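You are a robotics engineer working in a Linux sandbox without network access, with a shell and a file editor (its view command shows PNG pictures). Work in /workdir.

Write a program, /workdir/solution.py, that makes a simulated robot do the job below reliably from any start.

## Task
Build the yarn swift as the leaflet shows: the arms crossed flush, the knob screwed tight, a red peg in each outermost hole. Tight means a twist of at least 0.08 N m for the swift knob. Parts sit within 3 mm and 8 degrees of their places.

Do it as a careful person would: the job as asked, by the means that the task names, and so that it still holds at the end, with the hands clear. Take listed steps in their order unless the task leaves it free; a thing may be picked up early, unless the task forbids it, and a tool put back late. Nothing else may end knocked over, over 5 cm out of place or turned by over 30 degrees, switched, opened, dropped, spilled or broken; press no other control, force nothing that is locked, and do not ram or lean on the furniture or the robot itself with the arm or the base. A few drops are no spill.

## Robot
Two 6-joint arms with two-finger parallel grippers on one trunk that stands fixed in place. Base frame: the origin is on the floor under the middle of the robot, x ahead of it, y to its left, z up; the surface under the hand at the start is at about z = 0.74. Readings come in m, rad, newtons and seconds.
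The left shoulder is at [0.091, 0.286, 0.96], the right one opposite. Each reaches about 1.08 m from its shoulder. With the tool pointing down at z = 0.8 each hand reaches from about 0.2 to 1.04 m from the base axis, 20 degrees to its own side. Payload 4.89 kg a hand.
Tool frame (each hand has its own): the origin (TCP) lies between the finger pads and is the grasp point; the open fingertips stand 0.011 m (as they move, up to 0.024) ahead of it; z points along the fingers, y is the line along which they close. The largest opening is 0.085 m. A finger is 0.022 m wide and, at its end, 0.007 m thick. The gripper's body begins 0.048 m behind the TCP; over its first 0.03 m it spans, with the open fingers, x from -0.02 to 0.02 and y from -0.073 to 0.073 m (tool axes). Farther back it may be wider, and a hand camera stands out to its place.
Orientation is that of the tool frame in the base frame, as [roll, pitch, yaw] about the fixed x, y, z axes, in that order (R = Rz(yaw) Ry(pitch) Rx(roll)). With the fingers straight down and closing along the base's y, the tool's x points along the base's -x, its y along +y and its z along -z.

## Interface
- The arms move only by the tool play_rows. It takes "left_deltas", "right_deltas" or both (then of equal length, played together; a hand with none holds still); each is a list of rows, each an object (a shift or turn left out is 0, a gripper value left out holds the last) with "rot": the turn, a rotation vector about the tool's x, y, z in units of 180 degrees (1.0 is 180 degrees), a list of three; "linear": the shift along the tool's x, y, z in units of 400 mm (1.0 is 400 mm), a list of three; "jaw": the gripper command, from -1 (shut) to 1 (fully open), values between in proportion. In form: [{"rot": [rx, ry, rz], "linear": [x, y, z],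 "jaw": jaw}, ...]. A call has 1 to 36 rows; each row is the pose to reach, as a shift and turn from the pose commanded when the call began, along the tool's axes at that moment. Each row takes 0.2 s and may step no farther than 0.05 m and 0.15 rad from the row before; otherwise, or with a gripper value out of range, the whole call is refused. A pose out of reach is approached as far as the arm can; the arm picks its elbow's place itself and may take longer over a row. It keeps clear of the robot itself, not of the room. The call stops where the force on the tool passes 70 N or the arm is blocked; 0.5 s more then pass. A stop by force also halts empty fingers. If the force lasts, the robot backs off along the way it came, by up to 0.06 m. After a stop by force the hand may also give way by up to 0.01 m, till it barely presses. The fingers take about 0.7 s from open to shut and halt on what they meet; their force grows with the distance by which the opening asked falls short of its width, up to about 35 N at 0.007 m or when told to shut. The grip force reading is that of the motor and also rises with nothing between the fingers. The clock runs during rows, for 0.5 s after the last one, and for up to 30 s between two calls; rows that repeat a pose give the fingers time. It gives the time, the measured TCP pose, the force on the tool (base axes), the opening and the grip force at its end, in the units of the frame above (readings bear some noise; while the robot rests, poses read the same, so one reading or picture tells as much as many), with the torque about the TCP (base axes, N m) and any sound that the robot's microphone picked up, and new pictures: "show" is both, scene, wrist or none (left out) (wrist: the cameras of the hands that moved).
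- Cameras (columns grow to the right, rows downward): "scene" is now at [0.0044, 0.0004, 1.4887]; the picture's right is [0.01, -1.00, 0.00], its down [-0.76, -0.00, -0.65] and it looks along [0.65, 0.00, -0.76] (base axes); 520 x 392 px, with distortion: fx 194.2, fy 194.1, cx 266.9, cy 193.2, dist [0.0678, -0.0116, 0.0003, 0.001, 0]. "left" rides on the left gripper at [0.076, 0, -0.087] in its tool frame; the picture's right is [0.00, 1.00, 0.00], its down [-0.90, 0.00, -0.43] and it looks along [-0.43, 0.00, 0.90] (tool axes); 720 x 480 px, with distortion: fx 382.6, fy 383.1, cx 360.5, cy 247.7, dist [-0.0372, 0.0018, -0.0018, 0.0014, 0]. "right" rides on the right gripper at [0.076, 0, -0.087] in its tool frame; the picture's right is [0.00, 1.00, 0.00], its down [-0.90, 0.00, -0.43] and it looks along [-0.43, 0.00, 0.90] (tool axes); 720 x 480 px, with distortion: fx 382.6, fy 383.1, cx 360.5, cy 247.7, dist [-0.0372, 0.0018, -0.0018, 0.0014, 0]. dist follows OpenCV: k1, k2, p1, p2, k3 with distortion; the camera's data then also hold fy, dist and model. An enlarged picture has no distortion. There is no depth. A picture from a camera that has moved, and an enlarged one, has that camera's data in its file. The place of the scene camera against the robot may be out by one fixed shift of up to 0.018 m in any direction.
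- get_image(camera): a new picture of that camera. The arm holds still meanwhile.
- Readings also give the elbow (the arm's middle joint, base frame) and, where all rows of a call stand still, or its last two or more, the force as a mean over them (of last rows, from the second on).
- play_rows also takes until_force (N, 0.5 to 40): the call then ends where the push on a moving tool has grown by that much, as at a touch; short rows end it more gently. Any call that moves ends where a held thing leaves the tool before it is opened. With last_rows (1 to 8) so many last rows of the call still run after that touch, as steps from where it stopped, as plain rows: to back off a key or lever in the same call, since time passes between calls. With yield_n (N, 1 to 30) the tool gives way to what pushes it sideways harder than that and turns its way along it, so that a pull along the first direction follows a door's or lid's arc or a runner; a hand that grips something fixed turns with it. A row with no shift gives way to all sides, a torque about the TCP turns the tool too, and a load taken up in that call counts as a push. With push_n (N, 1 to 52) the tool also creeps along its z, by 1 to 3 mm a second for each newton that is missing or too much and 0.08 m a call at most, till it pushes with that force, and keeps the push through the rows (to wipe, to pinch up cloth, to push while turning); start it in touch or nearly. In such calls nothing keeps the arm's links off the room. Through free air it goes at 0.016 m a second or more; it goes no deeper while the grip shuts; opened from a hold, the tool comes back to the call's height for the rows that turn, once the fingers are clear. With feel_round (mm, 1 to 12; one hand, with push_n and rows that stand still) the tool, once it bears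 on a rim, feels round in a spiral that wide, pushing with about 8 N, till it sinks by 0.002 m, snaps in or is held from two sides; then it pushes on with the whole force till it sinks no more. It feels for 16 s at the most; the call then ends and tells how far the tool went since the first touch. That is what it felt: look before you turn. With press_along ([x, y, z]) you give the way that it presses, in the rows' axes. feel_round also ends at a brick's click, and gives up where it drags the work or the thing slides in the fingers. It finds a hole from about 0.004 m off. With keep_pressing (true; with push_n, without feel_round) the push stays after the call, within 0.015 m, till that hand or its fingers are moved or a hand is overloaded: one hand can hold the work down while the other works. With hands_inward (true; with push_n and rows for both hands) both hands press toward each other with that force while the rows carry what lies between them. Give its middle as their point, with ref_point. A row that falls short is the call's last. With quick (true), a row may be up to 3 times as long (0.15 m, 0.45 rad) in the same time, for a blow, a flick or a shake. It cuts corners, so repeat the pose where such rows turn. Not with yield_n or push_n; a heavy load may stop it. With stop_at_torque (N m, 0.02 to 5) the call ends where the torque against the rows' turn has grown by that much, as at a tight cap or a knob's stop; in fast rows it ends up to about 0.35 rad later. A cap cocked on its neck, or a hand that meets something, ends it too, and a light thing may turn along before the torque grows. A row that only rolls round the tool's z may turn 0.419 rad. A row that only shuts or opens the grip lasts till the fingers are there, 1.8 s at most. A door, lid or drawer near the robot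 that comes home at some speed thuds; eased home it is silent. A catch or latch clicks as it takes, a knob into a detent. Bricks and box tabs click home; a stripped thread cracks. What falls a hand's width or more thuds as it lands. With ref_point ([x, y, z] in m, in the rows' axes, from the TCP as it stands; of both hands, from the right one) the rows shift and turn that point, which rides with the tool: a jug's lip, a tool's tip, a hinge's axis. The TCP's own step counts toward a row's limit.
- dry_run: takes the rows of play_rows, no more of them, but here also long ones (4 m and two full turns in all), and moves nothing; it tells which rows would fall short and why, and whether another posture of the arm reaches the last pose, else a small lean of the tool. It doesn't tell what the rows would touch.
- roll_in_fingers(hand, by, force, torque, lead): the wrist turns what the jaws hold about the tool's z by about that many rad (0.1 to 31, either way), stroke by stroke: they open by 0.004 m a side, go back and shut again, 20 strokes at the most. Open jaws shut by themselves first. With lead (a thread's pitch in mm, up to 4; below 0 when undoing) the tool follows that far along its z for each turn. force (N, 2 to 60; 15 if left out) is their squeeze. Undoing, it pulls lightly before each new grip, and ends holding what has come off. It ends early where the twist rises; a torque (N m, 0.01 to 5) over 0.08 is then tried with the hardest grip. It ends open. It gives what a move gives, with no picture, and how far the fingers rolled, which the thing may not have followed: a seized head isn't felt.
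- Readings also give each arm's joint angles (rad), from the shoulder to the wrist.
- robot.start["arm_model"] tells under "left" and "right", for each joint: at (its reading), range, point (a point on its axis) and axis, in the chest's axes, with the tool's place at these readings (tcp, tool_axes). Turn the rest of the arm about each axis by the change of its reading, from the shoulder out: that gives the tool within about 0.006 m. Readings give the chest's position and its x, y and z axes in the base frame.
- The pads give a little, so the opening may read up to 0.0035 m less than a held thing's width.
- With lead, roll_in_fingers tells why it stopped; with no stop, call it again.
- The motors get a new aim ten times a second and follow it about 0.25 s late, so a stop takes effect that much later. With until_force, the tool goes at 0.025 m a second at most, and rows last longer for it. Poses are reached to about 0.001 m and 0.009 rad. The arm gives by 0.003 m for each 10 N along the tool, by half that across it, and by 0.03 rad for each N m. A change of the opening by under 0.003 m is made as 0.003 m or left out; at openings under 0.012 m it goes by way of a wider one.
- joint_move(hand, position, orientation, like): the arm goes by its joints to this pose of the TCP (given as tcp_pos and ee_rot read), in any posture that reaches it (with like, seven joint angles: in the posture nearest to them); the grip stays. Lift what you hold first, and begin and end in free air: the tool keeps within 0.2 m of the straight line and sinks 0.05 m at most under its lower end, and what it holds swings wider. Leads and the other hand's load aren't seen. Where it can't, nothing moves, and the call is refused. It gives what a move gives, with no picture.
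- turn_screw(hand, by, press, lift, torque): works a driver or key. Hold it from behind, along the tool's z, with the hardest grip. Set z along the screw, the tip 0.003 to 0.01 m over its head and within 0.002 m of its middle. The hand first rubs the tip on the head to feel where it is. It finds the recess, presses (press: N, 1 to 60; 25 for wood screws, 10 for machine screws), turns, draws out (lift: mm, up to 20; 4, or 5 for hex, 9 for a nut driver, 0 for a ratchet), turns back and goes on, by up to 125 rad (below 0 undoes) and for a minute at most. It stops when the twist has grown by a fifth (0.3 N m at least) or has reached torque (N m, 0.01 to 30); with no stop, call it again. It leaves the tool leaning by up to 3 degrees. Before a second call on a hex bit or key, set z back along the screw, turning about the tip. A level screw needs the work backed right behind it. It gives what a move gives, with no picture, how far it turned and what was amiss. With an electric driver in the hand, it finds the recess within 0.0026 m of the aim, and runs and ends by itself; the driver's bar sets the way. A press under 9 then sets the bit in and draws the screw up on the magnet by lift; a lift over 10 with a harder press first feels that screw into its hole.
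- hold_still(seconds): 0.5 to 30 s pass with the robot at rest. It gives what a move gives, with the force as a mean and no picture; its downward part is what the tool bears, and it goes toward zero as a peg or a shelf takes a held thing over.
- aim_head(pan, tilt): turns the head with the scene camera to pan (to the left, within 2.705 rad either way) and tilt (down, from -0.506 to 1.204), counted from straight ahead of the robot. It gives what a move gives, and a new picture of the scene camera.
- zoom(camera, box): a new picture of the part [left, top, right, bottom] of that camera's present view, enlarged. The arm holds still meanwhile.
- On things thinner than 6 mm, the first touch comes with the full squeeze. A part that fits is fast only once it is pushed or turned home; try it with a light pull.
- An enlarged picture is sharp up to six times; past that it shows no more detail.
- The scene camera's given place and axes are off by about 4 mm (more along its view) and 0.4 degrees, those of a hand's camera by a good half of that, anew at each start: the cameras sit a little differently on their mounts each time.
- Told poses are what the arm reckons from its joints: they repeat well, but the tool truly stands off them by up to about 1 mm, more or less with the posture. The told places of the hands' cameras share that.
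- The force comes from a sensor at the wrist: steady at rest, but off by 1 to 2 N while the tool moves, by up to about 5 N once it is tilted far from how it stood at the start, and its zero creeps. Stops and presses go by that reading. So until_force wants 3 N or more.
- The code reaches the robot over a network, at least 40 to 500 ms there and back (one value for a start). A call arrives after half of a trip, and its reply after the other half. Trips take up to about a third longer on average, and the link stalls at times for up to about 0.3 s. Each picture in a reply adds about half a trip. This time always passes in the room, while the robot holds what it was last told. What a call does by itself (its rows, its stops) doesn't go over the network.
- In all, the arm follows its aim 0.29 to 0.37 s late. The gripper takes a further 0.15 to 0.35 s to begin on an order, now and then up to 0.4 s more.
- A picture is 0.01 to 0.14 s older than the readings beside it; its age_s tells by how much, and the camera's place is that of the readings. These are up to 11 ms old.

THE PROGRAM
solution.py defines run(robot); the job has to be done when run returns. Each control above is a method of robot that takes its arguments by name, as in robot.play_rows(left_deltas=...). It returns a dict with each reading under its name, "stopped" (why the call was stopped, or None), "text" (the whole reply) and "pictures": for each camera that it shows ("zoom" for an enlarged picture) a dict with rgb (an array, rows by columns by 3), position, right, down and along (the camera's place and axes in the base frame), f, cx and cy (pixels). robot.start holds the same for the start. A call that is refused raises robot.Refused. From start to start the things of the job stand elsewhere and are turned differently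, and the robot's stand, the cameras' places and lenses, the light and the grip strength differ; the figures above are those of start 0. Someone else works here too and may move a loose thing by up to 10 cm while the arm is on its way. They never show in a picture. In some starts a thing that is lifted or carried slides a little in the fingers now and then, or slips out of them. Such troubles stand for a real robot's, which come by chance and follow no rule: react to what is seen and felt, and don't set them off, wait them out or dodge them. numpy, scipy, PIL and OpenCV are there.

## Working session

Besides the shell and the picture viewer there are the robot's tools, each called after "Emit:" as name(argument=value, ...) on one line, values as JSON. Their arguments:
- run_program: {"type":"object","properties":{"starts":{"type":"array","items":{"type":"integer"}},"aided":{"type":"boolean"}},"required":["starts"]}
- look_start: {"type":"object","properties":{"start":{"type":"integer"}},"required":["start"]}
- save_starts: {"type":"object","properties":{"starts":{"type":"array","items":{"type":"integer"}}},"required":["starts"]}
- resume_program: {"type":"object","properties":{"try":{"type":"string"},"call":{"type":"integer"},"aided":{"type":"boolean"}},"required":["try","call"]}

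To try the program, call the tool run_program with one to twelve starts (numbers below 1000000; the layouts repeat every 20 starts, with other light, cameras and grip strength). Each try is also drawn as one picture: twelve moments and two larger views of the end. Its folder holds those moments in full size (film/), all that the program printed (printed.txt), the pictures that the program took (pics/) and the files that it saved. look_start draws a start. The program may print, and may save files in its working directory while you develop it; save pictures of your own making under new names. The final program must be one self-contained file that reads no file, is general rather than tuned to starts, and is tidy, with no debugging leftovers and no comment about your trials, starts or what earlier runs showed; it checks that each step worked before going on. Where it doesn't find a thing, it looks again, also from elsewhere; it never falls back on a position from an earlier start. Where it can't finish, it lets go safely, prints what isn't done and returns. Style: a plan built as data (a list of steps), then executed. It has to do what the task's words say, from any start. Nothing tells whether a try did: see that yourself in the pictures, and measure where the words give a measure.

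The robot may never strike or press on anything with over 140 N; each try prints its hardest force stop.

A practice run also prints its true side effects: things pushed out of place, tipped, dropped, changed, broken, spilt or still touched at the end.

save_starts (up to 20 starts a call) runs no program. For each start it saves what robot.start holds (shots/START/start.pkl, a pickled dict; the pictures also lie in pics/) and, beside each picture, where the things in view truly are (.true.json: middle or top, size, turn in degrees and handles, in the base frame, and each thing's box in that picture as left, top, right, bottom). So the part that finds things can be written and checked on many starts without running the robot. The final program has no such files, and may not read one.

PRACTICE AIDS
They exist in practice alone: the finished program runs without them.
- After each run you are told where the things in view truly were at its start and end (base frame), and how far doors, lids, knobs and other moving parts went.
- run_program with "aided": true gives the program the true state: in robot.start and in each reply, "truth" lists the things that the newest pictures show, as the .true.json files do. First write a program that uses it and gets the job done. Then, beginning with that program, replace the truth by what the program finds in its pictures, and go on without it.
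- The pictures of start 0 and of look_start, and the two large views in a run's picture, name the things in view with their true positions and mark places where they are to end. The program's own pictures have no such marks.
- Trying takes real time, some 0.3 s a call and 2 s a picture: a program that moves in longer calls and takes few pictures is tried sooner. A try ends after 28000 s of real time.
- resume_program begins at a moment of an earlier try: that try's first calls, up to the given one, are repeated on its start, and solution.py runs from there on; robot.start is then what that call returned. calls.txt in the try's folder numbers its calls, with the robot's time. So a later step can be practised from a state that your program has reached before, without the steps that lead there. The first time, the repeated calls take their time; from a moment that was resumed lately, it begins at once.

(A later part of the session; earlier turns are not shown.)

```bash
cd /workdir; cat src/d_chart.py src/e_hand.py
```

```text
# ---------------------------------------------------------------- the table seen from above

@dataclass
class Stamp:
    """How a thing shows on the chart: a disc, or a bar if it has a length, and its least score."""
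    colour: str
    height: float
    width: float
    length: float = 0.0
    least: float = 0.65
    open_behind: bool = False

    def masks(self, angle, cell):
        """The cells that the thing covers, and a band round it where its colour should end."""
        count = int((max(self.length, self.width) / 2 + 0.035) / cell)
        x, y = np.mgrid[-count:count + 1, -count:count + 1] * cell
        along, across = x * np.cos(angle) + y * np.sin(angle), y * np.cos(angle) - x * np.sin(angle)
        if self.length:
            beyond = np.maximum(np.abs(along) - self.length / 2, np.abs(across) - self.width / 2)
        else:
            beyond = np.hypot(x, y) - self.width / 2
        behind = self.open_behind & (across < -self.width / 2)
        masks = beyond < 0, (beyond > 0.004) & (beyond < 0.018) & ~behind
        return [(mask / mask.sum()).astype(np.float32) for mask in masks]


def rising(values, low, high):
    return np.clip((values - low) / (high - low), 0, 1)


class Chart:
    """Pictures laid onto level planes over the table, with colours told against the table's own."""
    cell = 0.003

    def __init__(self, views, low, high):
        self.views = views
        self.xs, self.ys = (np.arange(low[k], high[k], self.cell) for k in (0, 1))
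        self.places = np.stack(np.meshgrid(self.xs, self.ys, indexing="ij"), -1)
        tones, known = self.tones(0.0)
        middle = known & (np.abs(self.places - (0.6, 0)) < (0.35, 0.55)).all(-1)
        self.table = self.table_tone(tones[middle if middle.any() else known])
        tones -= self.table
        bare = known & (np.abs(tones[..., 1:]) < 0.07).all(-1) & (tones[..., 0] < 0.35)
        light, share = (ndimage.gaussian_filter(a, 0.03 / self.cell) for a in (tones[..., 0] * bare, 1.0 * bare))
        self.light = light / (share + 0.01)

    @staticmethod
    def table_tone(tones):
        """The commonest colour."""
        tone = np.median(tones, axis=0)
        for _ in range(3):
            off = np.abs(tones[:, 1:] - tone[1:]).sum(1)
            tone = np.median(tones[off <= np.median(off)], axis=0)
        return tone

    def tones(self, height):
        """Brightness, redness and yellowness (log scales) of the plane that high over the table."""
        points = np.dstack([self.places, np.full(self.places.shape[:2], TABLE + height)])
        total, count = np.zeros(points.shape), np.zeros(points.shape[:2])
        for view in self.views:
            shown = view.shows(view.eye + (points - view.eye) / (1 - height / (view.eye[2] - TABLE)))
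            total[shown] += view.sample(view.project(points), view.smoothed(0.8))[shown]
            count += shown
        red, green, blue = np.moveaxis(np.log(total / np.maximum(count, 1)[..., None] + 4), -1, 0)
        return np.dstack([green, red - green, green - blue]), count > 0

    def layer(self, colour, height):
        """How much each cell is of that colour, and which cells were seen at all."""
        tones, known = self.tones(height)
        bright, redness, yellowness = np.moveaxis(tones - self.table, -1, 0)
        bright = bright - self.light
        red, brass = rising(redness - yellowness, 0.35, 0.6), rising(yellowness, 0.45, 0.65)
        timber = rising(redness + yellowness, 0.15, 0.3) * (1 - brass) * (1 - red)
        pale = rising(bright + 3 * (yellowness - redness), -0.35, -0.1)
        layers = {"red": red, "brass": brass * (1 - red), "wood": timber * pale, "dark": timber * (1 - pale),
                  "white": rising(bright, 0.2, 0.4) * (1 - rising(redness + yellowness, 0.25, 0.4))}
        return (layers[colour] * known).astype(np.float32), known.astype(np.float32)

    def find(self, stamp, near=None, within=np.inf, count=1):
        """The best places for a stamp, as (score, pose); a clean match scores about 1."""
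        layer, known = self.layer(stamp.colour, stamp.height)
        angles = np.arange(0, np.pi, min(0.06, 0.014 / stamp.length)) if stamp.length else [0.0]
        scores = []
        for angle in angles:
            inside, band = stamp.masks(angle, self.cell)
            match, seen = (cv2.filter2D(a, -1, mask, borderType=cv2.BORDER_CONSTANT)
                           for a, mask in ((layer, inside - band), (known, inside)))
            scores.append(match + 0.3 * (1 - seen))
        best, turned = np.max(scores, axis=0), np.argmax(scores, axis=0)
        if near is not None:
            best[np.linalg.norm(self.places - near[:2, 3], axis=-1) > within] = -1
        found = []
        for _ in range(count):
            cell = np.unravel_index(np.argmax(best), best.shape)
            place = upright(*self.places[cell], TABLE, angles[turned[cell]])
            found.append((best[cell], place))
            local = np.abs((self.places - place[:2, 3]) @ place[:2, :2])
            best[(local < (max(stamp.length, stamp.width), stamp.width)).all(-1)] = -1
        return found

    def table_edges(self):
        """The near and far corners of the table, told by the wooden strips along its edges."""
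        wood, known = self.layer("wood", 0.0)
        middle = np.abs(self.places - (0.62, -0.05)) < (0.3, 0.55)

        def strip(axis, start, end, otherwise):
            places = (self.xs, self.ys)[axis]
            counted = known * middle[..., 1 - axis]
            share = (wood * counted).sum(1 - axis) / (counted.sum(1 - axis) + 30)
            share *= (places > start) & (places < end)
            if share.max() < 0.3:
                return otherwise
            return np.median(places[share > 0.8 * share.max()][-6:])

        return (np.array([strip(0, 0, 0.33, self.xs[0]), self.ys[0]]),
                np.array([strip(0, 0.9, 2, self.xs[-1]), strip(1, 0.45, 2, self.ys[-1])]))


# ---------------------------------------------------------------- the robot's hands

class Link:
    """The robot and its latest readings."""

    def __init__(self, robot):
        self.robot, self.reading = robot, dict(robot.start)

    def call(self, control, **arguments):
        try:
            reply = getattr(self.robot, control)(**arguments)
        except self.robot.Refused as refusal:
            raise Trouble(f"{control} was refused: {refusal}")
        self.reading.update(reply)
        return reply

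    def picture(self, camera, box=None):
        if box is None:
            return self.call("get_image", camera=camera)["pictures"][camera]
        return self.call("zoom", camera=camera, box=box)["pictures"]["zoom"]


class Hand:
    """One arm with its gripper and its camera."""
    widest = 0.085

    def __init__(self, link, side):
        self.link, self.side = link, side
        self.outward = 1 if side == "left" else -1
        start = link.robot.start
        self.shoulder = np.add(start["chest position"], start["arm_model"][side]["point"][0])
        self.parked = downward((0.36, 0.355 * self.outward - 0.025, 1.22), 0.0)
        self.lens = View(start["pictures"][side])
        self.lens_place = inverse(self.pose) @ self.lens.told
        self.mount = np.zeros(6)
        self.load = None

    def reads(self, name):
        return np.array(self.link.reading[f"{self.side}_{name}"], float)

    @property
    def pose(self):
        return pose(self.reads("tcp_pos"), Rotation.from_euler("xyz", self.reads("ee_rot")).as_matrix())

    @property
    def width(self):
        return float(self.reads("width"))

    def posture(self, tool):
        """The arm's heading, the wrist's twist from it, the reach to spare and the arm's leftmost y."""
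        wrist = apply(tool, (0, 0, -0.242))
        x, y, z = wrist - self.shoulder
        span = np.sqrt(max(x * x + y * y - 0.133 ** 2, 0))
        bearing = np.arctan2(y, x) + self.outward * np.arctan2(0.133, span)
        spare = min(0.817 - np.hypot(span - 0.1, z), span - 0.15)
        return bearing, wrap(yaw_of(tool) - bearing), spare, wrist[1] + (0.17 if self.outward > 0 else 0.07)

    def path(self, start, end, pace=0.03):
        """Rows from start to end, eased at both ends; the wrist turns the way that it is free to."""
        yaws = [sum(self.posture(p)[:2]) for p in (start, end)]
        leans = [upright(0, 0, 0, -yaw) @ p for yaw, p in zip(yaws, (start, end))]
        shift, spin, lean = end[:3, 3] - start[:3, 3], yaws[1] - yaws[0], turn_between(*leans)
        count = int(max(np.linalg.norm(shift) / pace, (abs(spin) + np.linalg.norm(lean)) / 0.09)) + 1
        shares = np.arange(1, count + 1) / count
        return [pose(start[:3, 3] + s * shift, turn((yaws[0] + s * spin) * UP) @ leans[0][:3, :3] @ turn(s * lean))
                for s in shares * shares * (3 - 2 * shares)]

    def play(self, poses, width=None, **options):
        """Plays the poses as rows. Tells why the call was stopped, if it was."""
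        start = self.pose
        rows = [{"linear": (apply(inverse(start), p[:3, 3]) / 0.4).tolist(),
                 "rot": (turn_between(start, p) / np.pi).tolist()} for p in poses]
        if width is not None:
            rows = [dict(row, jaw=float(np.clip(2 * width / self.widest - 1, -1, 1))) for row in rows]
        stopped = self.link.call("play_rows", **{f"{self.side}_deltas": rows}, **options)["stopped"]
        if self.load and width is None and self.width < 0.004:
            raise Trouble(f"the {self.load.name} slipped out of the fingers")
        return stopped

    def move(self, goal, width=None, pace=0.03):
        poses = self.path(self.pose, goal, pace)
        if len(poses) > 30:
            self.move(poses[len(poses) // 2], width, pace)
            return self.move(goal, width, pace)
        stopped = self.play(poses + poses[-1:], width)
        if stopped or np.linalg.norm(self.pose[:3, 3] - goal[:3, 3]) > 0.01:
            raise Trouble(f"the {self.side} hand fell short of its goal ({stopped or 'out of reach'})")

    def settle(self, goal):
        """Goes to goal as exactly as the arm can."""
        for _ in range(3):
            self.move(goal, pace=0.015)
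            now = self.pose
            if apart(now, goal) < 0.0002 and np.linalg.norm(turn_between(now, goal)) < 0.003:
                break

    def rise(self, by):
        self.move(shifted(self.pose, by * UP), pace=0.015)

    def feel_down(self, z, force=3.0, step=0.004):
        """Sinks straight down to height z. Tells whether it was stopped by a touch on the way."""
        start = self.pose
        count = int(np.clip(np.ceil((start[2, 3] - z) / step), 1, 35))
        poses = [at_height(start, height) for height in np.linspace(start[2, 3], z, count + 1)[1:]]
        return self.play(poses + poses[-1:], until_force=force) is not None

    def set_jaws(self, width):
        self.play([self.pose] * 3, width)

    def look(self, point=None, radius=None, screens=()):
        """A picture from the hand's camera: all of it, or the part within radius of point."""
        tool, box = self.pose, None
        if point is not None:
            self.lens.told = tool @ self.lens_place
            self.lens.correct(self.mount)
            box = self.lens.box_round(point, radius)
        own = [finger.grown(0.001).at(tool) for finger in fingers(self.width)]
        return View(self.link.picture(self.side, box), self.mount, own + list(screens))
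```

```bash
cd /workdir; cat src/f_bench.py; cat src/h_plan.py; cat zdev.py
```

```text
# ---------------------------------------------------------------- what stands on the table

class Thing:
    """A thing with its pose, which rides with its carrier (a thing or a hand) if it has one."""

    def __init__(self, name, shape, stamp=None, grip=0.0):
        self.name, self.shape, self.stamp, self.grip = name, shape, stamp, grip
        self.cloud = shape.points()
        self.carrier, self.local = None, None
        self.built = False

    @property
    def pose(self):
        return self.local if self.carrier is None else self.carrier.pose @ self.local

    @pose.setter
    def pose(self, place):
        self.local = place if self.carrier is None else inverse(self.carrier.pose) @ place

    def ride(self, carrier, place=None):
        place = self.pose if place is None else place
        self.carrier = carrier
        self.pose = place

    def is_on(self, carrier):
        return self.carrier is carrier or (isinstance(self.carrier, Thing) and self.carrier.is_on(carrier))

    def follow(self, found):
        """Takes a place found on a chart, which tells no height and no front from back."""
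        yaw = yaw_of(self.pose)
        if self.stamp.length:
            yaw += wrap(yaw_of(found) - yaw, np.pi)
        self.pose = upright(*found[:2, 3], self.pose[2, 3], yaw)

    def points(self):
        return apply(self.pose, self.cloud)

    def screens(self, margin=0.001):
        return [box.grown(margin).at(self.pose) for box in self.shape.boxes()]


class Bench:
    """The things on the table, and the room that they leave for the hands."""

    def __init__(self):
        slat = Stamp("wood", 0.01, 0.03, Slat.length, least=0.6)
        self.things = {thing.name: thing for thing in [
            Thing("leaflet", LEAFLET, Stamp("white", 0.0, 0.03, 0.42, least=0.5, open_behind=True)),
            Thing("foot", FOOT, Stamp("wood", 0.015, 0.15, least=0.55), grip=0.042),
            Thing("lower arm", Slat(notch_up=True), slat, grip=Slat.width),
            Thing("upper arm", Slat(notch_up=False), slat, grip=Slat.width),
            Thing("washer", WASHER, Stamp("white", 0.015, 0.038), grip=0.038),
            Thing("collar", COLLAR, Stamp("brass", 0.008, 0.026, least=0.5), grip=0.026),
            Thing("knob", KNOB, Stamp("dark", 0.022, 0.034, least=0.68), grip=0.034),
            Thing("block", BLOCK, Stamp("dark", 0.014, 0.052, 0.2, least=0.45)),
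            Thing("rest", REST),
            *(Thing(f"peg {k}", PEG, grip=0.0157) for k in (1, 2, 3, 4))]}
        self.pegs = [thing for thing in self.things.values() if thing.shape is PEG]
        self.near = self.far = None

    def __getitem__(self, name):
        return self.things[name]

    def loose(self):
        """The things that are looked for on charts."""
        return [t for t in self.things.values() if t.stamp and t.carrier is None and t.name != "leaflet"]

    def assembly(self):
        return [t for t in self.things.values() if t.name == "foot" or t.built]

    def cloud(self, ignore=()):
        return np.vstack([t.points() for t in self.things.values() if t not in ignore])

    def chart(self, views, middle=(0, 0), span=np.inf):
        for view in views:
            view.screens += self["leaflet"].screens(0.008)
        return Chart(views, np.maximum(self.near + 0.015, np.subtract(middle, span)),
                     np.minimum(self.far - 0.015, np.add(middle, span)))

    def strain(self, hand, tool, width, cloud, load=(), wanted=0.02):
        """How badly the hand, with the boxes of its load, fits in at tool. Nothing is best."""
        body = [box.at(tool) for box in GRIPPER]
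        boxes = body + [box.at(tool) for box in fingers(width) + list(load)]
        corners = np.vstack([box.points() for box in boxes])
        close = cloud[((cloud > corners.min(0) - wanted) & (cloud < corners.max(0) + wanted)).all(1)]
        gap = min(box.distance(close) for box in boxes) if len(close) else wanted
        _, twist, spare, leftmost = hand.posture(tool)
        to_walls = min((self.far + 0.01 - corners[:, :2]).min(), self.far[1] + 0.01 - leftmost)
        over_table = corners[:8 * len(body), 2].min() - TABLE
        return float(shortfall(gap, wanted, 0.002) + shortfall(to_walls, 0.04, -0.01)
                     + shortfall(over_table, 0.02, 0.005) + shortfall(spare, 0.05, 0.005)
                     + shortfall(-abs(twist), -2.2, -2.9))

    def best(self, hand, tools, width, ignore=(), load=(), lift=0.0, bias=lambda tool: 0.0):
        """The least cost among the tool poses, each also lifted by lift, and the pose that has it."""
        cloud = self.cloud(ignore)
        costs = [max(self.strain(hand, shifted(tool, rise * UP), width, cloud, load)
                     for rise in np.arange(0, lift + 0.001, 0.025))
                 + 0.05 * hand.posture(tool)[1] ** 2 + bias(tool) for tool in tools]
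        return min(costs), tools[int(np.argmin(costs))]

    def route(self, hand, goal, floor):
        """Waypoints to goal, between which nothing of the hand or its load is lower than floor."""
        start, width = hand.pose, hand.width
        carried = [t for t in self.things.values() if t.is_on(hand)]
        load = [box.at(hand.load.local) for box in hand.load.shape.boxes()] if hand.load else []
        cloud = self.cloud(carried)
        hang = max(tool[2, 3] - box.at(tool).points()[:, 2].min()
                   for tool in (start, goal) for box in fingers(width) + load)
        options = []
        for detour in (False, True):
            for level in floor + hang + np.array([0, 0.03, 0.06, 0.1, 0.16]):
                a, b = (at_height(p, max(p[2, 3], level)) for p in (start, goal))
                middle = np.r_[self.near[0] + 0.25, np.clip((a[1, 3] + b[1, 3]) / 2, -0.3, 0.25), max(a[2, 3], level)]
                stops = [a] + [pose(middle, p[:3, :3]) for p in (a, b) if detour] + [b, goal]
                poses = [p for ends in zip(stops, stops[1:-1]) for p in hand.path(*ends)]
                strains = [self.strain(hand, p, width, cloud, load, wanted=0.03) for p in poses]
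                options.append((max(strains) + np.mean(strains) + 0.3 * detour + level - floor - hang, stops))
                if max(strains) < 0.05:
                    break
            cost, stops = min(options, key=lambda option: option[0])
            if cost < 0.5:
                break
        if cost > FORBIDDEN:
            raise Trouble(f"there is no free way for the {hand.side} hand")
        return [p for before, p in zip([start] + stops, stops) if np.abs(p - before).max() > 1e-3]

    def site_costs(self, sites, yaws, peg_hand):
        """How badly the swift fits at each site, with its lower arm at each yaw."""
        def outline(*names, above=0.0):
            points = np.vstack([[9, 9, 9]] + [self[n].points() for n in names if not self[n].built])
            cells = np.unique(np.round(points[points[:, 2] >= above, :2] / 0.008), axis=0)
            return cells * 0.008 - sites[:, None]

        def to_arm(offsets, yaw):
            local = np.abs(offsets @ turn(yaw * UP)[:2, :2]) - (Slat.length / 2, Slat.width / 2)
            return np.linalg.norm(np.maximum(local, 0), axis=-1).min(1)

        others = outline(*(name for name in self.things if name != "foot"))
        to_disc = np.minimum(np.linalg.norm(others, axis=-1).min(1), sites[:, 0] - self.near[0]) - FOOT.radius
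        tall = [(outline("leaflet", above=0.8), 0.07, 0.02), (outline(*(p.name for p in self.pegs)), 0.06, 0.015),
                (outline("collar", "knob"), 0.06, 0.0)]
        upper = outline("upper arm")
        costs = np.zeros((len(sites), len(yaws)))
        for k, yaw in enumerate(yaws):
            for offsets, wanted, least in tall:
                gap = np.minimum(to_arm(offsets, yaw), to_arm(offsets, yaw + np.pi / 2))
                costs[:, k] += shortfall(gap - 0.001, wanted, least)
            costs[:, k] += shortfall(to_arm(upper, yaw), 0.04, 0.01)
            holes = sites[:, None] + [Slat.outer_hole * heading(yaw + n * np.pi / 2)[:2] for n in range(4)]
            reach = np.linalg.norm(holes - peg_hand.shoulder[:2], axis=-1)
            costs[:, k] += shortfall(-reach.max(1), -0.85, -0.9) + shortfall(reach.min(1), 0.35, 0.25)
            costs[:, k] += shortfall(self.far[1] - holes[..., 1].max(1), 0.22, 0.17)
        return costs, shortfall(to_disc, 0.035, 0.015)


PLAN = [
    ("find the parts", Job.survey, ()),
    ("calibrate the left camera", Job.calibrate, ("left",)),
    ("calibrate the right camera", Job.calibrate, ("right",)),
    ("stand the foot where the arms have room", Job.make_room, ()),
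    ("put the washer on the spindle", Job.thread_on, ("washer", 0.070)),
    ("put on the arm with its notch up", Job.thread_on, ("lower arm", 0.074)),
    ("cross it with the arm with its notch down", Job.thread_on, ("upper arm", 0.074)),
    ("put on the collar", Job.thread_on, ("collar", 0.090)),
    ("set the knob on the thread", Job.thread_on, ("knob", 0.110)),
    ("screw the knob tight", Job.screw_down, ()),
    ("set the first peg", Job.set_peg, ("lower arm", 1)),
    ("set the second peg", Job.set_peg, ("lower arm", -1)),
    ("set the third peg", Job.set_peg, ("upper arm", 1)),
    ("set the fourth peg", Job.set_peg, ("upper arm", -1)),
    ("take the hands clear", Job.withdraw, ()),
]
ATTEMPTS = 2


def run(robot):
    job = Job(robot)
    for index, (title, action, arguments) in enumerate(PLAN):
        for _ in range(ATTEMPTS):
            try:
                action(job, *arguments)
                print("done:", title)
                break
            except Trouble as trouble:
                print(f"{title}: {trouble}")
        else:
            print("not done:", "; ".join(step[0] for step in PLAN[index:]))
            return


# ---- dev only
import pickle as _pk, time as _tm, traceback as _tb, builtins as _bi
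np.set_printoptions(precision=3, suppress=True, linewidth=200)
_LOG, _CALLS, _J, _TR = [], [0], {}, open('trace.txt', 'w')
def print(*a): _bi.print(f"[{_CALLS[0]}]", *[round(float(x), 3) if isinstance(x, (float, np.floating)) else x for x in a], flush=True)
_call0, _fit0, _view0, _job0, _run0 = Link.call, View.fit, View.__init__, Job.__init__, run
def _call(self, control, **k):
    _CALLS[0] += 1
    r = _call0(self, control, **k)
    if r.get('stopped') and 'changed by as much' not in r['stopped']: print('   STOP', control, r['stopped'][:150])
    for l in r['text'].split('\n'):
        if 'sound' in l.lower() or 'heard' in l.lower(): print('   SOUND', l[:120])
    if 'truth' in r: _J['truth'] = r['truth']
    side = k.get('hand') or ('left' if 'left_deltas' in k else 'right' if 'right_deltas' in k else None)
    if side: _TR.write(f"{_CALLS[0]} {r['t']} {control[:4]} {side[0]} {r[side + '_tcp_pos']} {r[side + '_ee_rot']} F{r[side + '_force']} T{r[side + '_wrist_torque']} w{r[side + '_width']} g{r[side + '_grip_force']} {[(a, b) for a, b in k.items() if 'deltas' not in a and a != 'hand']} {(r['stopped'] or '')[:70]}\n"); _TR.flush()
    return r
def _view(self, picture, *a, **k):
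    _view0(self, picture, *a, **k)
    j = _J.get('job')
    self.rec = dict(call=_CALLS[0], pic=dict(picture, rgb=cv2.imencode('.png', picture['rgb'])[1]), fits=[], truth=_J.get('truth'),
                    hands={s: (h.pose, h.width, h.mount.copy(), h.load and (h.load.name, h.load.local.copy())) for s, h in j.hands.items()} if j else None)
    _LOG.append(self.rec)
def _fit(self, shape, place, play, *a, **k):
    f = _fit0(self, shape, place, play, *a, **k)
    name = [n for n, v in globals().items() if v is shape and n.isupper()]
    self.rec['fits'].append(dict(name=name[0] if name else 'SLAT', start=place, pose=f.pose, support=f.support, model=self.edges(shape, f.pose)[1], found=f.pixels))
    self.rec['screens'] = [(b.low, b.high, b.frame) for b in self.screens]
    return f
def _job(self, robot): _job0(self, robot); _J['job'] = self
Link.call, View.fit, View.__init__, Job.__init__ = _call, _fit, _view, _job
def run(robot):
    try: _run0(robot)
    except Exception: _bi.print(_tb.format_exc())
    finally:
        _pk.dump(_LOG, open('log.pkl', 'wb'))
        j = _J['job']
        print('mounts', *[h.mount * 1000 for h in j.hands.values()], 't', j.link.reading['t'], 'cpu', _tm.process_time())
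```

```bash
cd /workdir; cat src/g_job.py
```

```text
# ---------------------------------------------------------------- the job

OVER_ALL = 0.87
SPINDLE_TIP = TABLE + FOOT.height
REST_HEIGHT = 0.013


class Job:
    def __init__(self, robot):
        self.link = Link(robot)
        self.hands = {side: Hand(self.link, side) for side in ("left", "right")}
        self.bench = Bench()
        self.head_shift = np.zeros(3)
        self.cross_yaw = 0.0

    # ---- getting about

    def travel(self, hand, goal, width=None, floor=OVER_ALL):
        """Takes the hand to goal by a free way, once the other hand is parked."""
        for other in self.hands.values():
            if other is not hand:
                self.park(other)
        for stop in self.bench.route(hand, goal, floor):
            hand.move(stop, width, pace=0.02 if hand.load else 0.03)

    def park(self, hand):
        if np.abs(hand.pose - hand.parked).max() < 0.02:
            return
        stops = [hand.parked] if self.bench.near is None else self.bench.route(hand, hand.parked, OVER_ALL)
        for stop in stops:
            hand.move(stop)

    def choose(self, hand, tools, purpose, **options):
        cost, tool = self.bench.best(hand, tools, **options)
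        if cost > FORBIDDEN:
            raise Trouble(f"the {hand.side} hand has no room to {purpose}")
        return tool

    def hand_for(self, *places):
        """The hand that has the farthest of these places within the easiest reach."""
        return min(self.hands.values(), key=lambda hand: sum(
            np.linalg.norm(place[:2, 3] - hand.shoulder[:2]) ** 4 for place in places))

    # ---- finding things

    def head_views(self):
        """Enlarged pictures of the four quarters of the table, and the head camera's whole view."""
        for hand in self.hands.values():
            self.park(hand)
        whole = View(self.link.picture("scene"))
        screens = [box.grown(0.01).at(hand.pose) for hand in self.hands.values()
                   for box in GRIPPER + fingers(hand.width)]
        views = []
        for x in ((0.17, 0.6), (0.55, 1.12)):
            for y in ((-0.68, 0.05), (-0.01, 0.72)):
                pixels = whole.project(Box((x[0], y[0], TABLE), (x[1], y[1], TABLE)).points())
                box = np.r_[np.maximum(pixels.min(0), 0), np.minimum(pixels.max(0), whole.size)]
                views.append(self.head_view(box.astype(int).tolist(), screens))
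        return views, whole

    def head_view(self, box, screens=()):
        picture = self.link.picture("scene", box)
        return View(dict(picture, position=picture["position"] + self.head_shift), screens=screens)

    def survey(self):
        """Finds the table's edges and everything on it."""
        bench = self.bench
        views, whole = self.head_views()
        near, far = Chart(views, (0.12, -0.7), (1.15, 0.78)).table_edges()
        score, place = Chart(views, (0.5, near[1]), far - (0.1, 0.015)).find(bench["leaflet"].stamp)[0]
        if score < bench["leaflet"].stamp.least:
            self.look_elsewhere("the leaflet was not found")
        bench["leaflet"].pose, bench.near, bench.far = place, near, far
        chart = bench.chart(views)
        found = {t.name: chart.find(t.stamp)[0] for t in bench.loose() if not isinstance(t.shape, Slat)}
        slats = sorted(chart.find(bench["lower arm"].stamp, count=2), key=lambda s: self.notch_shows(whole, s[1]))
        found["upper arm"], found["lower arm"] = slats
        missing = [name for name, (score, _) in found.items() if score < bench[name].stamp.least]
        if missing:
            bench.near = None
            self.look_elsewhere("not found on the table: " + ", ".join(missing))
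        for name, (_, place) in found.items():
            bench[name].pose = place
        bench["rest"].ride(bench["washer"], found["washer"][1])
        bench["washer"].pose = at_height(bench["washer"].pose, TABLE + REST_HEIGHT)
        bench["rest"].pose = found["washer"][1]
        for k, peg in enumerate(bench.pegs):
            peg.ride(bench["block"], bench["block"].pose @ pose((0.05 * k - 0.075, 0, 0.009)))

    def look_elsewhere(self, reason):
        """Shifts the head and the parked hands, so that the next survey sees other things."""
        for hand in self.hands.values():
            hand.parked = shifted(hand.parked, (-0.02, 0, 0.03))
        pan = self.link.reading["head pan, tilt"][0]
        self.link.call("aim_head", pan=-0.15 if pan > 0 else 0.15, tilt=0.9)
        raise Trouble(reason)

    def notch_shows(self, whole, place):
        """How much better the arm at place fits with its notch up than with its notch down."""
        view = self.head_view(whole.box_round(place[:3, 3] - self.head_shift, 0.2))
        ends = Slat(notch_up=True, crossed=True)
        place = view.search(ends, nearby(place, place[:3, :3], (0.012, 0.008, 0), 0.002), 0.002)
        place = view.fit(ends, place, (0.005, 0.005, 0.01, 0, 0, 0.03), reach=0.005).pose
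        up, down = (view.match(Slat(face, -0.016, 0.016, 0.001), place, 3).support for face in (True, False))
        return up - down

    def spot(self, hand, thing):
        """Looks down on where the thing was, and notes where it and its neighbours are now."""
        bench, load = self.bench, hand.load
        for miss, height in enumerate((0.99, 1.08)):
            x, y = thing.pose[:2, 3]
            tools = [downward((x, y, z) - 0.02 * heading(yaw), yaw) for z in (height, height + 0.06)
                     for yaw in np.radians(np.arange(0, 360, 30))]
            along = thing.pose[:3, 0] if thing.stamp.length else np.zeros(3)
            tool = self.choose(hand, tools, f"look at the {thing.name}", width=hand.width, ignore=[load],
                               load=[box.at(load.local) for box in load.shape.boxes()] if load else [],
                               bias=lambda t: (t[:3, 0] @ along) ** 2 + 3 * (t[2, 3] - height))
            self.travel(hand, tool, width=None if load else hand.widest)
            mounted = [t for t in bench.assembly() if t.built and thing.name != "foot"]
            view = hand.look(screens=[s for t in mounted + [load] if t for s in t.screens(0.004)])
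            chart = bench.chart([view], (x, y), 0.36)
            seen = False
            for other in bench.loose():
                if apart(other.pose, thing.pose) < 0.3 and (other is thing or other.name != "foot"):
                    score, place = chart.find(other.stamp, near=other.pose, within=0.13)[0]
                    if score > other.stamp.least + 0.1 * (other is not thing):
                        other.follow(place)
                        seen |= other is thing
            if seen:
                return view, chart
        raise Trouble(f"the {thing.name} is not where it was")

    def measure(self, view, shape, place, play, slack=0.0, least=0.5, reach=0.0015):
        """A shape's exact pose in a picture; it is first looked for within slack of place."""
        if slack:
            grain = max(0.0008, slack / 12)
            place = view.search(shape, nearby(place, np.eye(3), (slack, slack, 0), grain), grain)
        fit = view.fit(shape, place, play, axes=place[:3, :3], reach=reach)
        if fit.support < least:
            raise Trouble("a part was not seen where it should be")
        return fit

    def calibrate(self, side):
        """Finds how the hand's camera sits on its mount, from the foot seen from several sides."""
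        hand, foot = self.hands[side], self.bench["foot"]
        charted = foot.pose
        view, _ = self.spot(hand, foot)
        foot.follow(self.measure(view, DISC, foot.pose, (0.005, 0.005, 0.008, 0, 0, 0), 0.015, reach=0.003).pose)
        sights = [(view, DISC)]
        x, y = foot.pose[:2, 3]
        bearing = hand.posture(hand.pose)[0]
        for yaw in bearing + np.array([-1.3, 0.0, 1.3]):
            self.travel(hand, downward((x, y, 0.92), yaw))
            sights += [(hand.look((x, y, TABLE + 0.02), 0.085), DISC), (hand.look((x, y, 0.847), 0.02), THREAD)]
        values = np.r_[hand.mount, x, y]
        for slack in (0.008, 0.001):
            for view, _ in sights:
                view.correct(values[:6])
            place = upright(*values[6:], TABLE)
            fits = [(view, self.measure(view, shape, place, (0.003, 0.003, 0.006 * (shape is DISC), 0, 0, 0), slack,
                                        least=0.0, reach=0.003 if shape is DISC else 0.0015))
                    for view, shape in sights]
            fits = [(view, fit) for view, fit in fits if fit.support > 0.4]

            def errors(v):
                for view, _ in fits:
                    view.correct(v[:6])
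                return np.concatenate([softened(view.misfit(fit, upright(*v[6:], TABLE)), 1.5) * 6 / len(fit.points) ** 0.5
                                       for view, fit in fits] + [v[:3] / 0.004, v[3:6] / 0.005])

            values = least_squares(errors, values, x_scale=0.001).x
        if len(fits) < 5 or np.sqrt(np.sum(errors(values) ** 2) / 36 / len(fits)) > 1.2:
            raise Trouble(f"the {side} camera's pictures of the foot disagree")
        hand.mount = values[:6]
        foot.follow(upright(*values[6:], TABLE))
        shift = foot.pose[:3, 3] - charted[:3, 3]
        if not self.head_shift.any() and np.linalg.norm(shift) < 0.03:
            self.head_shift = shift
            self.bench["leaflet"].pose = shifted(self.bench["leaflet"].pose, shift)
            self.bench.near, self.bench.far = self.bench.near + shift[:2], self.bench.far + shift[:2]

    # ---- taking hold

    def grasps(self, thing):
        """Tool poses that would grip the thing, each with the fingertips at the right height."""
        place, yaws, pitches, offset = thing.pose, np.radians(np.arange(0, 360, 15)), (0.0, -0.3, 0.3), 0.0
        tips = {"foot": 0.05, "washer": -0.0008, "collar": 0.0025, "knob": 0.0145}.get(thing.name, 0.0475)
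        if isinstance(thing.shape, Slat):
            yaws, offset, tips = yaw_of(place) + np.array([0, np.pi]), 0.034, 0.0035
        elif thing.name == "washer" and place[2, 3] > TABLE + REST_HEIGHT / 2:
            yaws = yaw_of(self.bench["rest"].pose) + np.add.outer((0, np.pi), (0, -0.2, 0.2)).ravel()
        elif thing.shape is PEG:
            yaws = yaw_of(place) + np.add.outer((0, np.pi), (-0.45, 0.45)).ravel()
        elif thing.name in ("foot", "knob"):
            pitches = (0.0,)
        tools = []
        for pitch in pitches:
            z = max(place[2, 3] + tips, TABLE + 0.001) + finger_reach(thing.grip) * np.cos(pitch) + 0.011 * abs(np.sin(pitch))
            back = 0.018 * np.sin(pitch) * (thing.shape is not PEG)
            tools += [downward((*place[:2, 3], z) + (offset + back) * heading(yaw), yaw, pitch) for yaw in yaws]
        return tools

    def fetch(self, thing, goal):
        """Picks the thing up with the hand that suits it and its goal, unless a hand has it already."""
        if isinstance(thing.carrier, Hand):
            return thing.carrier
        bench = self.bench
        hand = self.hand_for(thing.pose, goal)
        view, chart = self.spot(hand, thing.carrier or thing)
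        if thing.name == "washer" and bench["rest"].carrier:
            bar = chart.find(Stamp("wood", REST_HEIGHT, 0.018, 0.06), near=thing.pose, within=0.005)[0][1]
            bench["rest"].pose = upright(*thing.pose[:2, 3], TABLE, yaw_of(bar))
        shape = DISC if thing.name == "foot" else thing.shape
        if isinstance(shape, Slat):
            thing.pose = self.measure(view, shape, thing.pose, (0.005, 0.005, 0, 0, 0, 0.03), 0.01, 0.4, 0.005).pose
        opening = thing.grip + 0.014
        beneath = [thing] + [t for t in bench.things.values() if t.is_on(thing)]
        tool = self.choose(hand, self.grasps(thing), f"grip the {thing.name}", width=opening, ignore=beneath,
                           lift=0.075, bias=lambda t: 10 * (1 + t[2, 2]))
        grip = inverse(tool) @ thing.pose
        self.travel(hand, shifted(tool, 0.07 * UP), width=opening, floor=OVER_ALL - 0.005)
        radius = 0.085 if shape is DISC else 0.06 if shape is PEG or isinstance(shape, Slat) else 0.035
        view = hand.look(apply(thing.pose, shape.height / 2 * UP), radius)
        play = (0.003, 0.003, 0.0005, 0, 0, 0.02 * isinstance(shape, Slat))
        thing.pose = self.measure(view, shape, thing.pose, play, 0.012).pose
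        tool = thing.pose @ inverse(grip)
        hand.settle(shifted(tool, 0.06 * UP))
        if hand.feel_down(tool[2, 3], force=5.0) and hand.pose[2, 3] > tool[2, 3] + 0.002:
            hand.rise(0.05)
            raise Trouble(f"the fingers met something on their way round the {thing.name}")
        hand.set_jaws(0.0)
        if abs(hand.width - thing.grip) > 0.003:
            hand.set_jaws(opening)
            hand.rise(0.07)
            raise Trouble(f"the fingers did not close on the {thing.name}")
        if bench["rest"].carrier is thing:
            bench["rest"].ride(None)
        thing.ride(hand)
        hand.load, thing.local[1, 3] = thing, 0.0
        hand.rise(0.015 if shape is DISC else 0.03)
        return hand

    def let_go(self, hand, rise=0.06):
        thing = hand.load
        thing.ride(None)
        hand.load = None
        hand.set_jaws(thing.grip + 0.014)
        hand.rise(rise)

    def check_grip(self, hand, view):
        """Measures how the load sits in the fingers now, since it may have slid."""
        thing, axes = hand.load, hand.pose[:3, :3]
        shape, place = thing.shape, thing.pose
        fit = view.fit(shape, place, (0.0005, 0.0003, 0.0003, 0.003, 0.005, 0.003), axes=axes)
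        print("   in hand", thing.name, round(fit.support, 2), (inverse(hand.pose) @ fit.pose)[:3, 3] * 1000 - thing.local[:3, 3] * 1000)
        thing.pose = fit.pose

    # ---- building

    def make_room(self):
        """Chooses how the arms are to cross, and moves the foot if they have too little room."""
        bench, foot = self.bench, self.bench["foot"]
        here = foot.pose[:2, 3]
        grid = np.stack(np.meshgrid(np.arange(0.4, 0.8, 0.015), np.arange(-0.2, 0.35, 0.015)), -1).reshape(-1, 2)
        sites, yaws = np.vstack([here, grid]), np.radians(np.arange(0, 180, 7.5))
        costs, crowding = bench.site_costs(sites, yaws, self.hand_for(bench["block"].pose))
        effort = 0.4 + crowding + 2 * np.linalg.norm(sites - here, axis=1)
        effort[0] = FORBIDDEN * isinstance(foot.carrier, Hand)
        costs += effort[:, None]
        site, yaw = np.unravel_index(np.argmin(costs), costs.shape)
        self.cross_yaw = yaws[yaw]
        print("   site", here, sites[site], np.degrees(yaws[yaw]), costs[site, yaw], costs[0].min())
        if site:
            goal = upright(*sites[site], TABLE, yaw_of(foot.pose))
            hand = self.fetch(foot, goal)
            tool = goal @ inverse(foot.local)
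            self.travel(hand, shifted(tool, 0.015 * UP), floor=TABLE + 0.015)
            hand.feel_down(tool[2, 3] - 0.003, step=0.002)
            self.let_go(hand, 0.08)
            foot.pose = goal

    def carry(self, hand, seats, lift):
        """Takes the load to lift over the best of the seats, and tells which one that is."""
        thing, bench = hand.load, self.bench
        tools = [seat @ inverse(thing.local) for seat in seats]
        flat = [t for t in bench.assembly() if t.name != "knob" and t.shape is not PEG]
        yaw = yaw_of(hand.pose)
        tool = self.choose(hand, tools, f"put the {thing.name} on", width=thing.grip + 0.014, lift=0.05,
                           ignore=flat + [thing], bias=lambda t: 0.03 * abs(wrap(yaw_of(t) - yaw)))
        self.travel(hand, shifted(tool, tool[:3, :3] @ (0, lift[0], 0) + lift[1] * UP))
        return tool @ thing.local

    def thread_on(self, name, height):
        """Lowers a part over the spindle until its underside is at height over the table."""
        bench = self.bench
        thing, foot, lower = bench[name], bench["foot"], bench["lower arm"]
        hand = self.fetch(thing, foot.pose)
        slat = isinstance(thing.shape, Slat)
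        if slat:
            yaws = (yaw_of(lower.pose) + np.pi / 2 if lower.built else self.cross_yaw) + np.array([0, np.pi])
        else:
            yaws = np.radians(np.arange(0, 360, 20))
        entry = SPINDLE_TIP - TABLE - height
        seat = self.carry(hand, [upright(*foot.pose[:2, 3], TABLE + height, yaw) for yaw in yaws],
                          (0.03, entry + 0.016) if slat else (0.0, entry + 0.035))
        middle = (thing.pose[:3, 3] + (*seat[:2, 3], SPINDLE_TIP)) / 2
        view = hand.look(middle, 0.06 if slat else 0.035)
        self.check_grip(hand, view)
        view.screens += thing.screens() if slat else []
        foot.follow(self.measure(view, THREAD, foot.pose, (0.003, 0.003, 0, 0, 0, 0), 0.006, 0.4).pose)
        yaw = yaw_of(seat)
        if slat and lower.built:
            self.measure_cross(view, lower, Slat(True, crossed=True))
            yaw += wrap(yaw_of(lower.pose) + np.pi / 2 - yaw, np.pi)
        seat = upright(*foot.pose[:2, 3], TABLE + height, yaw)
        tool = seat @ inverse(thing.local)
        hand.settle(shifted(tool, (entry + 0.003) * UP))
        z = tool[2, 3]
        print("   aim", (hand.pose[:3, 3] - tool[:3, 3]) * 1000, turn_between(tool, hand.pose) * 1000, hand.reads("force"))
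        stages = [(entry - 0.007, 0.001), (0.003, 0.002)] if entry > 0.01 else []
        for level, step in stages + [(-0.003, 0.001)]:
            for force in (4.0, 8.0):
                touched = hand.feel_down(z + level, force, step)
                print("   down", level, touched, (hand.pose[:3, 3] - tool[:3, 3]) * 1000, hand.reads("force"))
                if not touched or hand.pose[2, 3] < z + 0.0015:
                    break
            else:
                break
        if hand.pose[2, 3] > z + 0.0025:
            hand.move(shifted(tool, (entry + 0.02) * UP), pace=0.01)
            raise Trouble(f"the {name} did not slide home")
        if name != "knob":
            self.let_go(hand, 0.07)
        hand.load, thing.built = None, True
        thing.ride(lower if name == "upper arm" else foot, seat)

    def measure_cross(self, view, arm, shape):
        """Notes how far the arms have spun on the spindle."""
        lower = self.bench["lower arm"]
        spins = [arm.pose @ upright(0, 0, 0, angle) for angle in np.arange(-0.3, 0.301, 0.006)]
        fit = self.measure(view, shape, view.search(shape, spins, 0.001), (0.0005, 0.0005, 0.001, 0.01, 0.01, 0.02), least=0.4)
        lower.pose = lower.pose @ upright(0, 0, 0, wrap(yaw_of(fit.pose) - yaw_of(arm.pose)))
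        return fit.pose

    def screw_down(self):
        """Runs the knob down its thread, then twists it tight while pressing the foot onto the table."""
        knob = self.bench["knob"]
        hand = min(self.hands.values(), key=lambda h: apart(h.pose, knob.pose))
        x, y = knob.pose[:2, 3]
        for _ in range(8):
            reply = self.link.call("roll_in_fingers", hand=hand.side, by=12, force=20, torque=0.05, lead=1.25)
            print("   roll", reply["stopped"], reply.get("fingers rolled"), hand.pose[:3, 3] - (x, y, 0), hand.reads("ee_rot"))
            hand.move(downward((x, y, hand.pose[2, 3]), yaw_of(hand.pose)))
            if "twist" in (reply["stopped"] or ""):
                break
        hand.move(downward((x, y, 0.881), hand.posture(hand.pose)[0] + 0.6))
        hand.set_jaws(0.0)
        start = hand.pose
        poses = [start] * 4 + [start @ upright(0, 0, 0, 0.025 * k) for k in range(1, 33)]
        stopped = hand.play(poses, push_n=15, stop_at_torque=0.16)
        print("   twist", stopped, turn_between(start, hand.pose), hand.reads("wrist_torque"))
        hand.set_jaws(0.05)
        hand.rise(0.07)
        knob.pose = at_height(knob.pose, 0.843)

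    def set_peg(self, name, side):
        """Puts a peg into the outermost hole at one end of an arm."""
        bench, arm = self.bench, self.bench[name]
        hole = pose((side * Slat.outer_hole, 0, Slat.height - 0.015))
        left = [peg for peg in bench.pegs if not peg.built]
        peg = min(left, key=lambda p: apart(p.pose, bench["foot"].pose) - isinstance(p.carrier, Hand))
        hand = self.fetch(peg, arm.pose @ hole)
        seats = [arm.pose @ hole @ upright(0, 0, 0, yaw) for yaw in np.radians(np.arange(0, 360, 20))]
        seat = self.carry(hand, seats, (0.0, 0.03))
        view = hand.look()
        self.check_grip(hand, view)
        view = hand.look(apply(seat, 0.025 * UP), 0.045, peg.screens())
        end = Slat(arm.shape.notch_up, *sorted((side * 0.07, side * 0.2)), crossed=True)
        found = self.measure_cross(view, arm, end)
        found = self.measure(view, end, found @ hole, (0, 0, 0, 0, 0, 0.001), least=0).pose @ inverse(hole) if False else found
        seat = upright(*(found @ hole)[:3, 3], yaw_of(seat))
        tool = seat @ inverse(peg.local)
        hand.settle(shifted(tool, 0.019 * UP))
        z = tool[2, 3]
        touched = hand.feel_down(z + 0.008, step=0.001)
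        print("   entry", seat[2, 3], touched, (hand.pose[2, 3] - z) * 1000, hand.reads("force"))
        touched = hand.feel_down(z - 0.001, step=0.001)
        print("   home", touched, (hand.pose[2, 3] - z) * 1000, hand.reads("force"))
        self.let_go(hand, 0.07)
        peg.built = True
        peg.ride(arm, seat)

    def withdraw(self):
        for hand in self.hands.values():
            self.park(hand)
```

```bash
cd /workdir; cat lg.py t8.py t9.py dv.py show.py; ls runs; nproc; free -g
```

```text
# usage: lg.py RUN [first last | -c call,call..] : contact sheet of fits
from dv import *
def load(run):
    L=pickle.load(open(glob.glob(f'runs/{run}*/log.pkl')[0],'rb'))
    for r in L: r['pic']['rgb']=cv2.imdecode(r['pic']['rgb'],1)
    return L
def draw(r,gain=1.3):
    img=np.clip(r['pic']['rgb']*gain,0,255).astype('u1')
    for f in r['fits']:
        if f['found'] is not None:
            for u,v in f['found']: cv2.circle(img,(int(u*16),int(v*16)),18,(255,0,255),-1,cv2.LINE_AA,4)
        for u,v in f['model']: cv2.circle(img,(int(u*16),int(v*16)),11,(0,255,0),-1,cv2.LINE_AA,4)
    return img
if __name__=='__main__':
    L=load(sys.argv[1])
    if len(sys.argv)==2:
        print(' '.join(f"{r['call']}:"+','.join(f"{f['name']}{f['support']:.2f}" for f in r['fits']) for r in L if r['fits']))
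    else:
        if sys.argv[2]=='-c': S=[r for r in L if str(r['call']) in sys.argv[3].split(',')]
        else: S=[r for r in L if int(sys.argv[2])<=r['call']<=int(sys.argv[3])]
        n=len(S); cols=2 if n<=4 else 3 if n<=9 else 4
        sheet([draw(r) for r in S],'pics/a.png',cols=min(cols,n),sc={2:1,3:.8,4:.6}[cols],labels=[f"{r['call']} "+' '.join(f"{f['name']}{f['support']:.2f}" for f in r['fits']) for r in S])
from lg import *
np.set_printoptions(precision=2)
L=load(sys.argv[1])
for r in L:
    for f in r['fits']:
        if r['call']<int(sys.argv[2]): continue
        s=f"{r['call']} {f['name']} {f['support']:.2f} {f['pose'][:3,3]*1000} rot {Rotation.from_matrix(f['pose'][:3,:3]).as_euler('xyz')*1000}"
        for side,(p,w,m,ld) in r['hands'].items():
            if ld and f['name']!='THREAD': s+=f" local {(inverse(p)@f['pose'])[:3,3]*1000} w {w*1000:.1f}"
        print(s)
from lg import *
np.set_printoptions(precision=2)
SH={'washer':WASHER,'collar':COLLAR,'knob':KNOB,'lower arm':Slat(True),'upper arm':Slat(False)}
def mk(r,side):
    p,w,m,ld=r['hands'][side]
    return View(r['pic'],m,[f.grown(0.001).at(p) for f in fingers(w)])
def held(runs):
    for run in runs:
        L=load(run)
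        for i,r in enumerate(L):
            if not r['fits'] or not r['hands']: continue
            for side,(p,w,m,ld) in r['hands'].items():
                if ld and ld[0]!='foot' and r['fits'][0]['name'] in('WASHER','COLLAR','KNOB','PEG','SLAT') and not (ld[0].startswith('peg') and r['fits'][0]['name']!='PEG'):
                    vs=[mk(r,side)]+([mk(L[i+1],side)] if ld[0].startswith('peg') else [])
                    yield run,r,ld[0],vs,p,ld[1]
if __name__=='__main__':
  for run,r,name,vs,p,loc in held(sys.argv[1:]):
    sh=SH.get(name,PEG)
    f=refine(vs,sh,p@loc,(.004,.001,.004,.01,.08,.01),axes=p[:3,:3],reach=.002)
    l=inverse(p)@f.pose
    print(run,r['call'],name,round(f.support,2),(l[:3,3]-loc[:3,3])*1000,loc[:3,:3]@turn_between(loc,l)*1000)
import pickle, glob, sys, time
from show import *
for f in sorted(glob.glob('src/*.py')): exec(compile(open(f).read(), f, 'exec'))
np.set_printoptions(precision=2, suppress=True, linewidth=160)
def overlay(view, shape, fit, img=None, col=(0,255,0)):
    img = view.rgb.copy() if img is None else img
    _, px, _ = view.edges(shape, fit.pose)
    if fit.pixels is not None:
        for u, v in fit.pixels: cv2.circle(img, (int(u*16), int(v*16)), 16, (255,0,255), -1, cv2.LINE_AA, 4)
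    for u, v in px: cv2.circle(img, (int(u*16), int(v*16)), 10, col, -1, cv2.LINE_AA, 4)
    return img
import pickle, sys, numpy as np
from PIL import Image, ImageDraw
def sheet(pics, out, cols=3, sc=0.9, labels=None):
    w, h = int(720*sc), int(480*sc)
    W = Image.new('RGB', (cols*w, ((len(pics)+cols-1)//cols)*h))
    for i, a in enumerate(pics):
        im = Image.fromarray(np.ascontiguousarray(a)).convert('RGB'); k = min(w/im.width, h/im.height)
        im = im.resize((int(im.width*k), int(im.height*k)), Image.LANCZOS)
        ImageDraw.Draw(im).text((3,3), str(labels[i] if labels else i), fill=(255,255,0))
        W.paste(im, ((i%cols)*w, (i//cols)*h))
    W.save(out)
002_start0
003_start3
004_start1
005_start1
006_start1
007_start1
008_start1
009_start1
010_start1
011_start20
011_start23
011_start25
011_start27
012_start1
013_start21
014_start26
015_start26
016_start25
016_start29
2
               total        used        free      shared  buff/cache   available
Mem:               3           0           3           0           0           3
Swap:              0           0           0
```

```bash
cd /workdir; ls runs/016_start25 runs/016_start25/film; cat runs/016_start25/printed.txt | cut -c1-170 | head -90
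```

```text
runs/016_start25:
calls.txt
film
film.png
log.pkl
pics
printed.txt
solution.py
trace.txt

runs/016_start25/film:
00_0s.png
01_23s.png
02_55s.png
03_78s.png
04_104s.png
05_135s.png
06_182s.png
07_230s.png
08_289s.png
09_438s.png
10_612s.png
11_743s.png
[9] done: find the parts
[20] done: calibrate the left camera
[32] done: calibrate the right camera
[32]    site [0.548 0.011] [ 0.505 -0.02 ] 142.5 0.526 101.095
[48] done: stand the foot where the arms have room
[62]    in hand washer 0.9 [ 0.243 -0.166  0.795]
[65]    aim [-0.498 -0.014 46.768] [-5.071 -4.485 -1.981] [-0.3  0.2  0.2]
[66]    down 0.037 False [-0.398 -0.014 37.068] [-0.4  0.9  0.4]
[67]    down 0.003 False [-0.198  0.086  2.568] [0.1 0.9 0.2]
[68]    down -0.003 True [-0.298  0.186  0.568] [0.  0.6 0.3]
[70] done: put the washer on the spindle
[86]    in hand lower arm 0.75 [ 0.544 -0.016  0.357]
[89]    aim [ 0.913  0.331 42.969] [ 0.147 -1.58   2.96 ] [ 0.1  0.2 -0.7]
[90]    down 0.033 False [ 0.913  0.231 32.969] [ 0.2  0.2 -0.3]
[91]    down 0.003 False [ 1.013 -0.069  3.269] [-0.1  0.2 -0.6]
[92]    down -0.003 True [ 1.013 -0.269 -0.631] [0.2 0.1 1.1]
[94] done: put on the arm with its notch up
[110]    in hand upper arm 0.94 [ 0.277 -0.463  0.311]
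[113]    aim [-0.29  -0.039 43.032] [ 2.565 -1.344 -6.03 ] [-0.2  0.3 -1.1]
[114]    down 0.033 False [-0.09   0.261 32.432] [-0.1  0.  -0.7]
[115]    down 0.003 False [-0.09   0.361  3.832] [-0.2  0.7 -1. ]
[116]    down -0.003 True [ 0.01   0.461 -0.868] [0.1 0.6 0.8]
[118] done: cross it with the arm with its notch down
[132]    in hand collar 0.92 [ 0.018 -0.137  0.898]
[135]    aim [-0.441  0.432 27.039] [-0.991 -1.513 -2.93 ] [-0.4  0.4 -1.2]
[136]    down 0.017 False [-0.541  0.332 16.639] [ 0.4  0.3 -0.4]
[137]    down 0.003 False [-0.141  0.332  3.439] [-0.3  0.7 -0.4]
[138]    down -0.003 True [-0.341  0.432  0.339] [-0.6  0.7  0.7]
[140] done: put on the collar
[154]    in hand knob 0.97 [-0.1   -0.096 -0.047]
[157]    aim [0.209 0.32  6.874] [-8.442  2.633 -6.939] [-0.6  0.  -0.3]
[158]    down -0.003 True [-0.491 -0.08  -0.326] [-1.6  0.6 -0.2]
[158] done: set the knob on the thread
[159]    roll None 12.008 [-0.001 -0.     0.885] [ 3.124 -0.014 -2.215]
[161]    roll None 12.008 [-0.002 -0.     0.884] [ 3.138 -0.009  1.492]
[163]    roll None 12.008 [-0.001 -0.001  0.883] [-3.131  0.014  2.065]
[165]    STOP roll_in_fingers the twist at the wrist rose to the torque asked for
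[165]    roll the twist at the wrist rose to the torque asked for 1.065 [-0.001 -0.001  0.884] [ 3.131 -0.002 -2.463]
[169]    STOP play_rows stopped in row 19 (right hand): the torque grew by the amount asked; the commanded pose is now the measured one
[169]    twist stopped in row 19 (right hand): the torque grew by the amount asked; the commanded pose is now the measured one [ 0.002 -0.005  0.311] [ 0.03 -0.15 -0.13]
[171] done: screw the knob tight
[186]    in hand peg 1 0.74 [-0.13   0.152 -0.185]
[191]    entry 0.814 False 8.05 [0.6 1.  0.4]
[192]    home False -1.05 [0.8 0.4 0.8]
[194] done: set the first peg
[210]    in hand peg 2 0.71 [-0.177  0.159 -0.127]
[215]    entry 0.815 False 8.046 [0.7 0.5 0.5]
[216]    home False -0.454 [0.7 0.4 0.3]
[218] done: set the second peg
[234]    in hand peg 3 0.7 [ 0.411 -0.367  0.062]
[239]    entry 0.814 False 8.33 [0.6 0.6 0.1]
[240]    home False -0.77 [1.  0.4 0.1]
[242] done: set the third peg
[258]    in hand peg 4 0.82 [ 0.371 -0.268  0.011]
[263]    entry 0.815 False 8.321 [0.7 0.5 0.6]
[264]    home False -1.279 [ 0.7 -0.2  0.2]
[266] done: set the fourth peg
[268] done: take the hands clear
[268] mounts [ 0.907 -1.159 10.491 -1.473 -1.374 -1.408] [-1.892 -0.358  0.785 -3.583 -0.225 -4.475] t 742.4 cpu 25.738
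```

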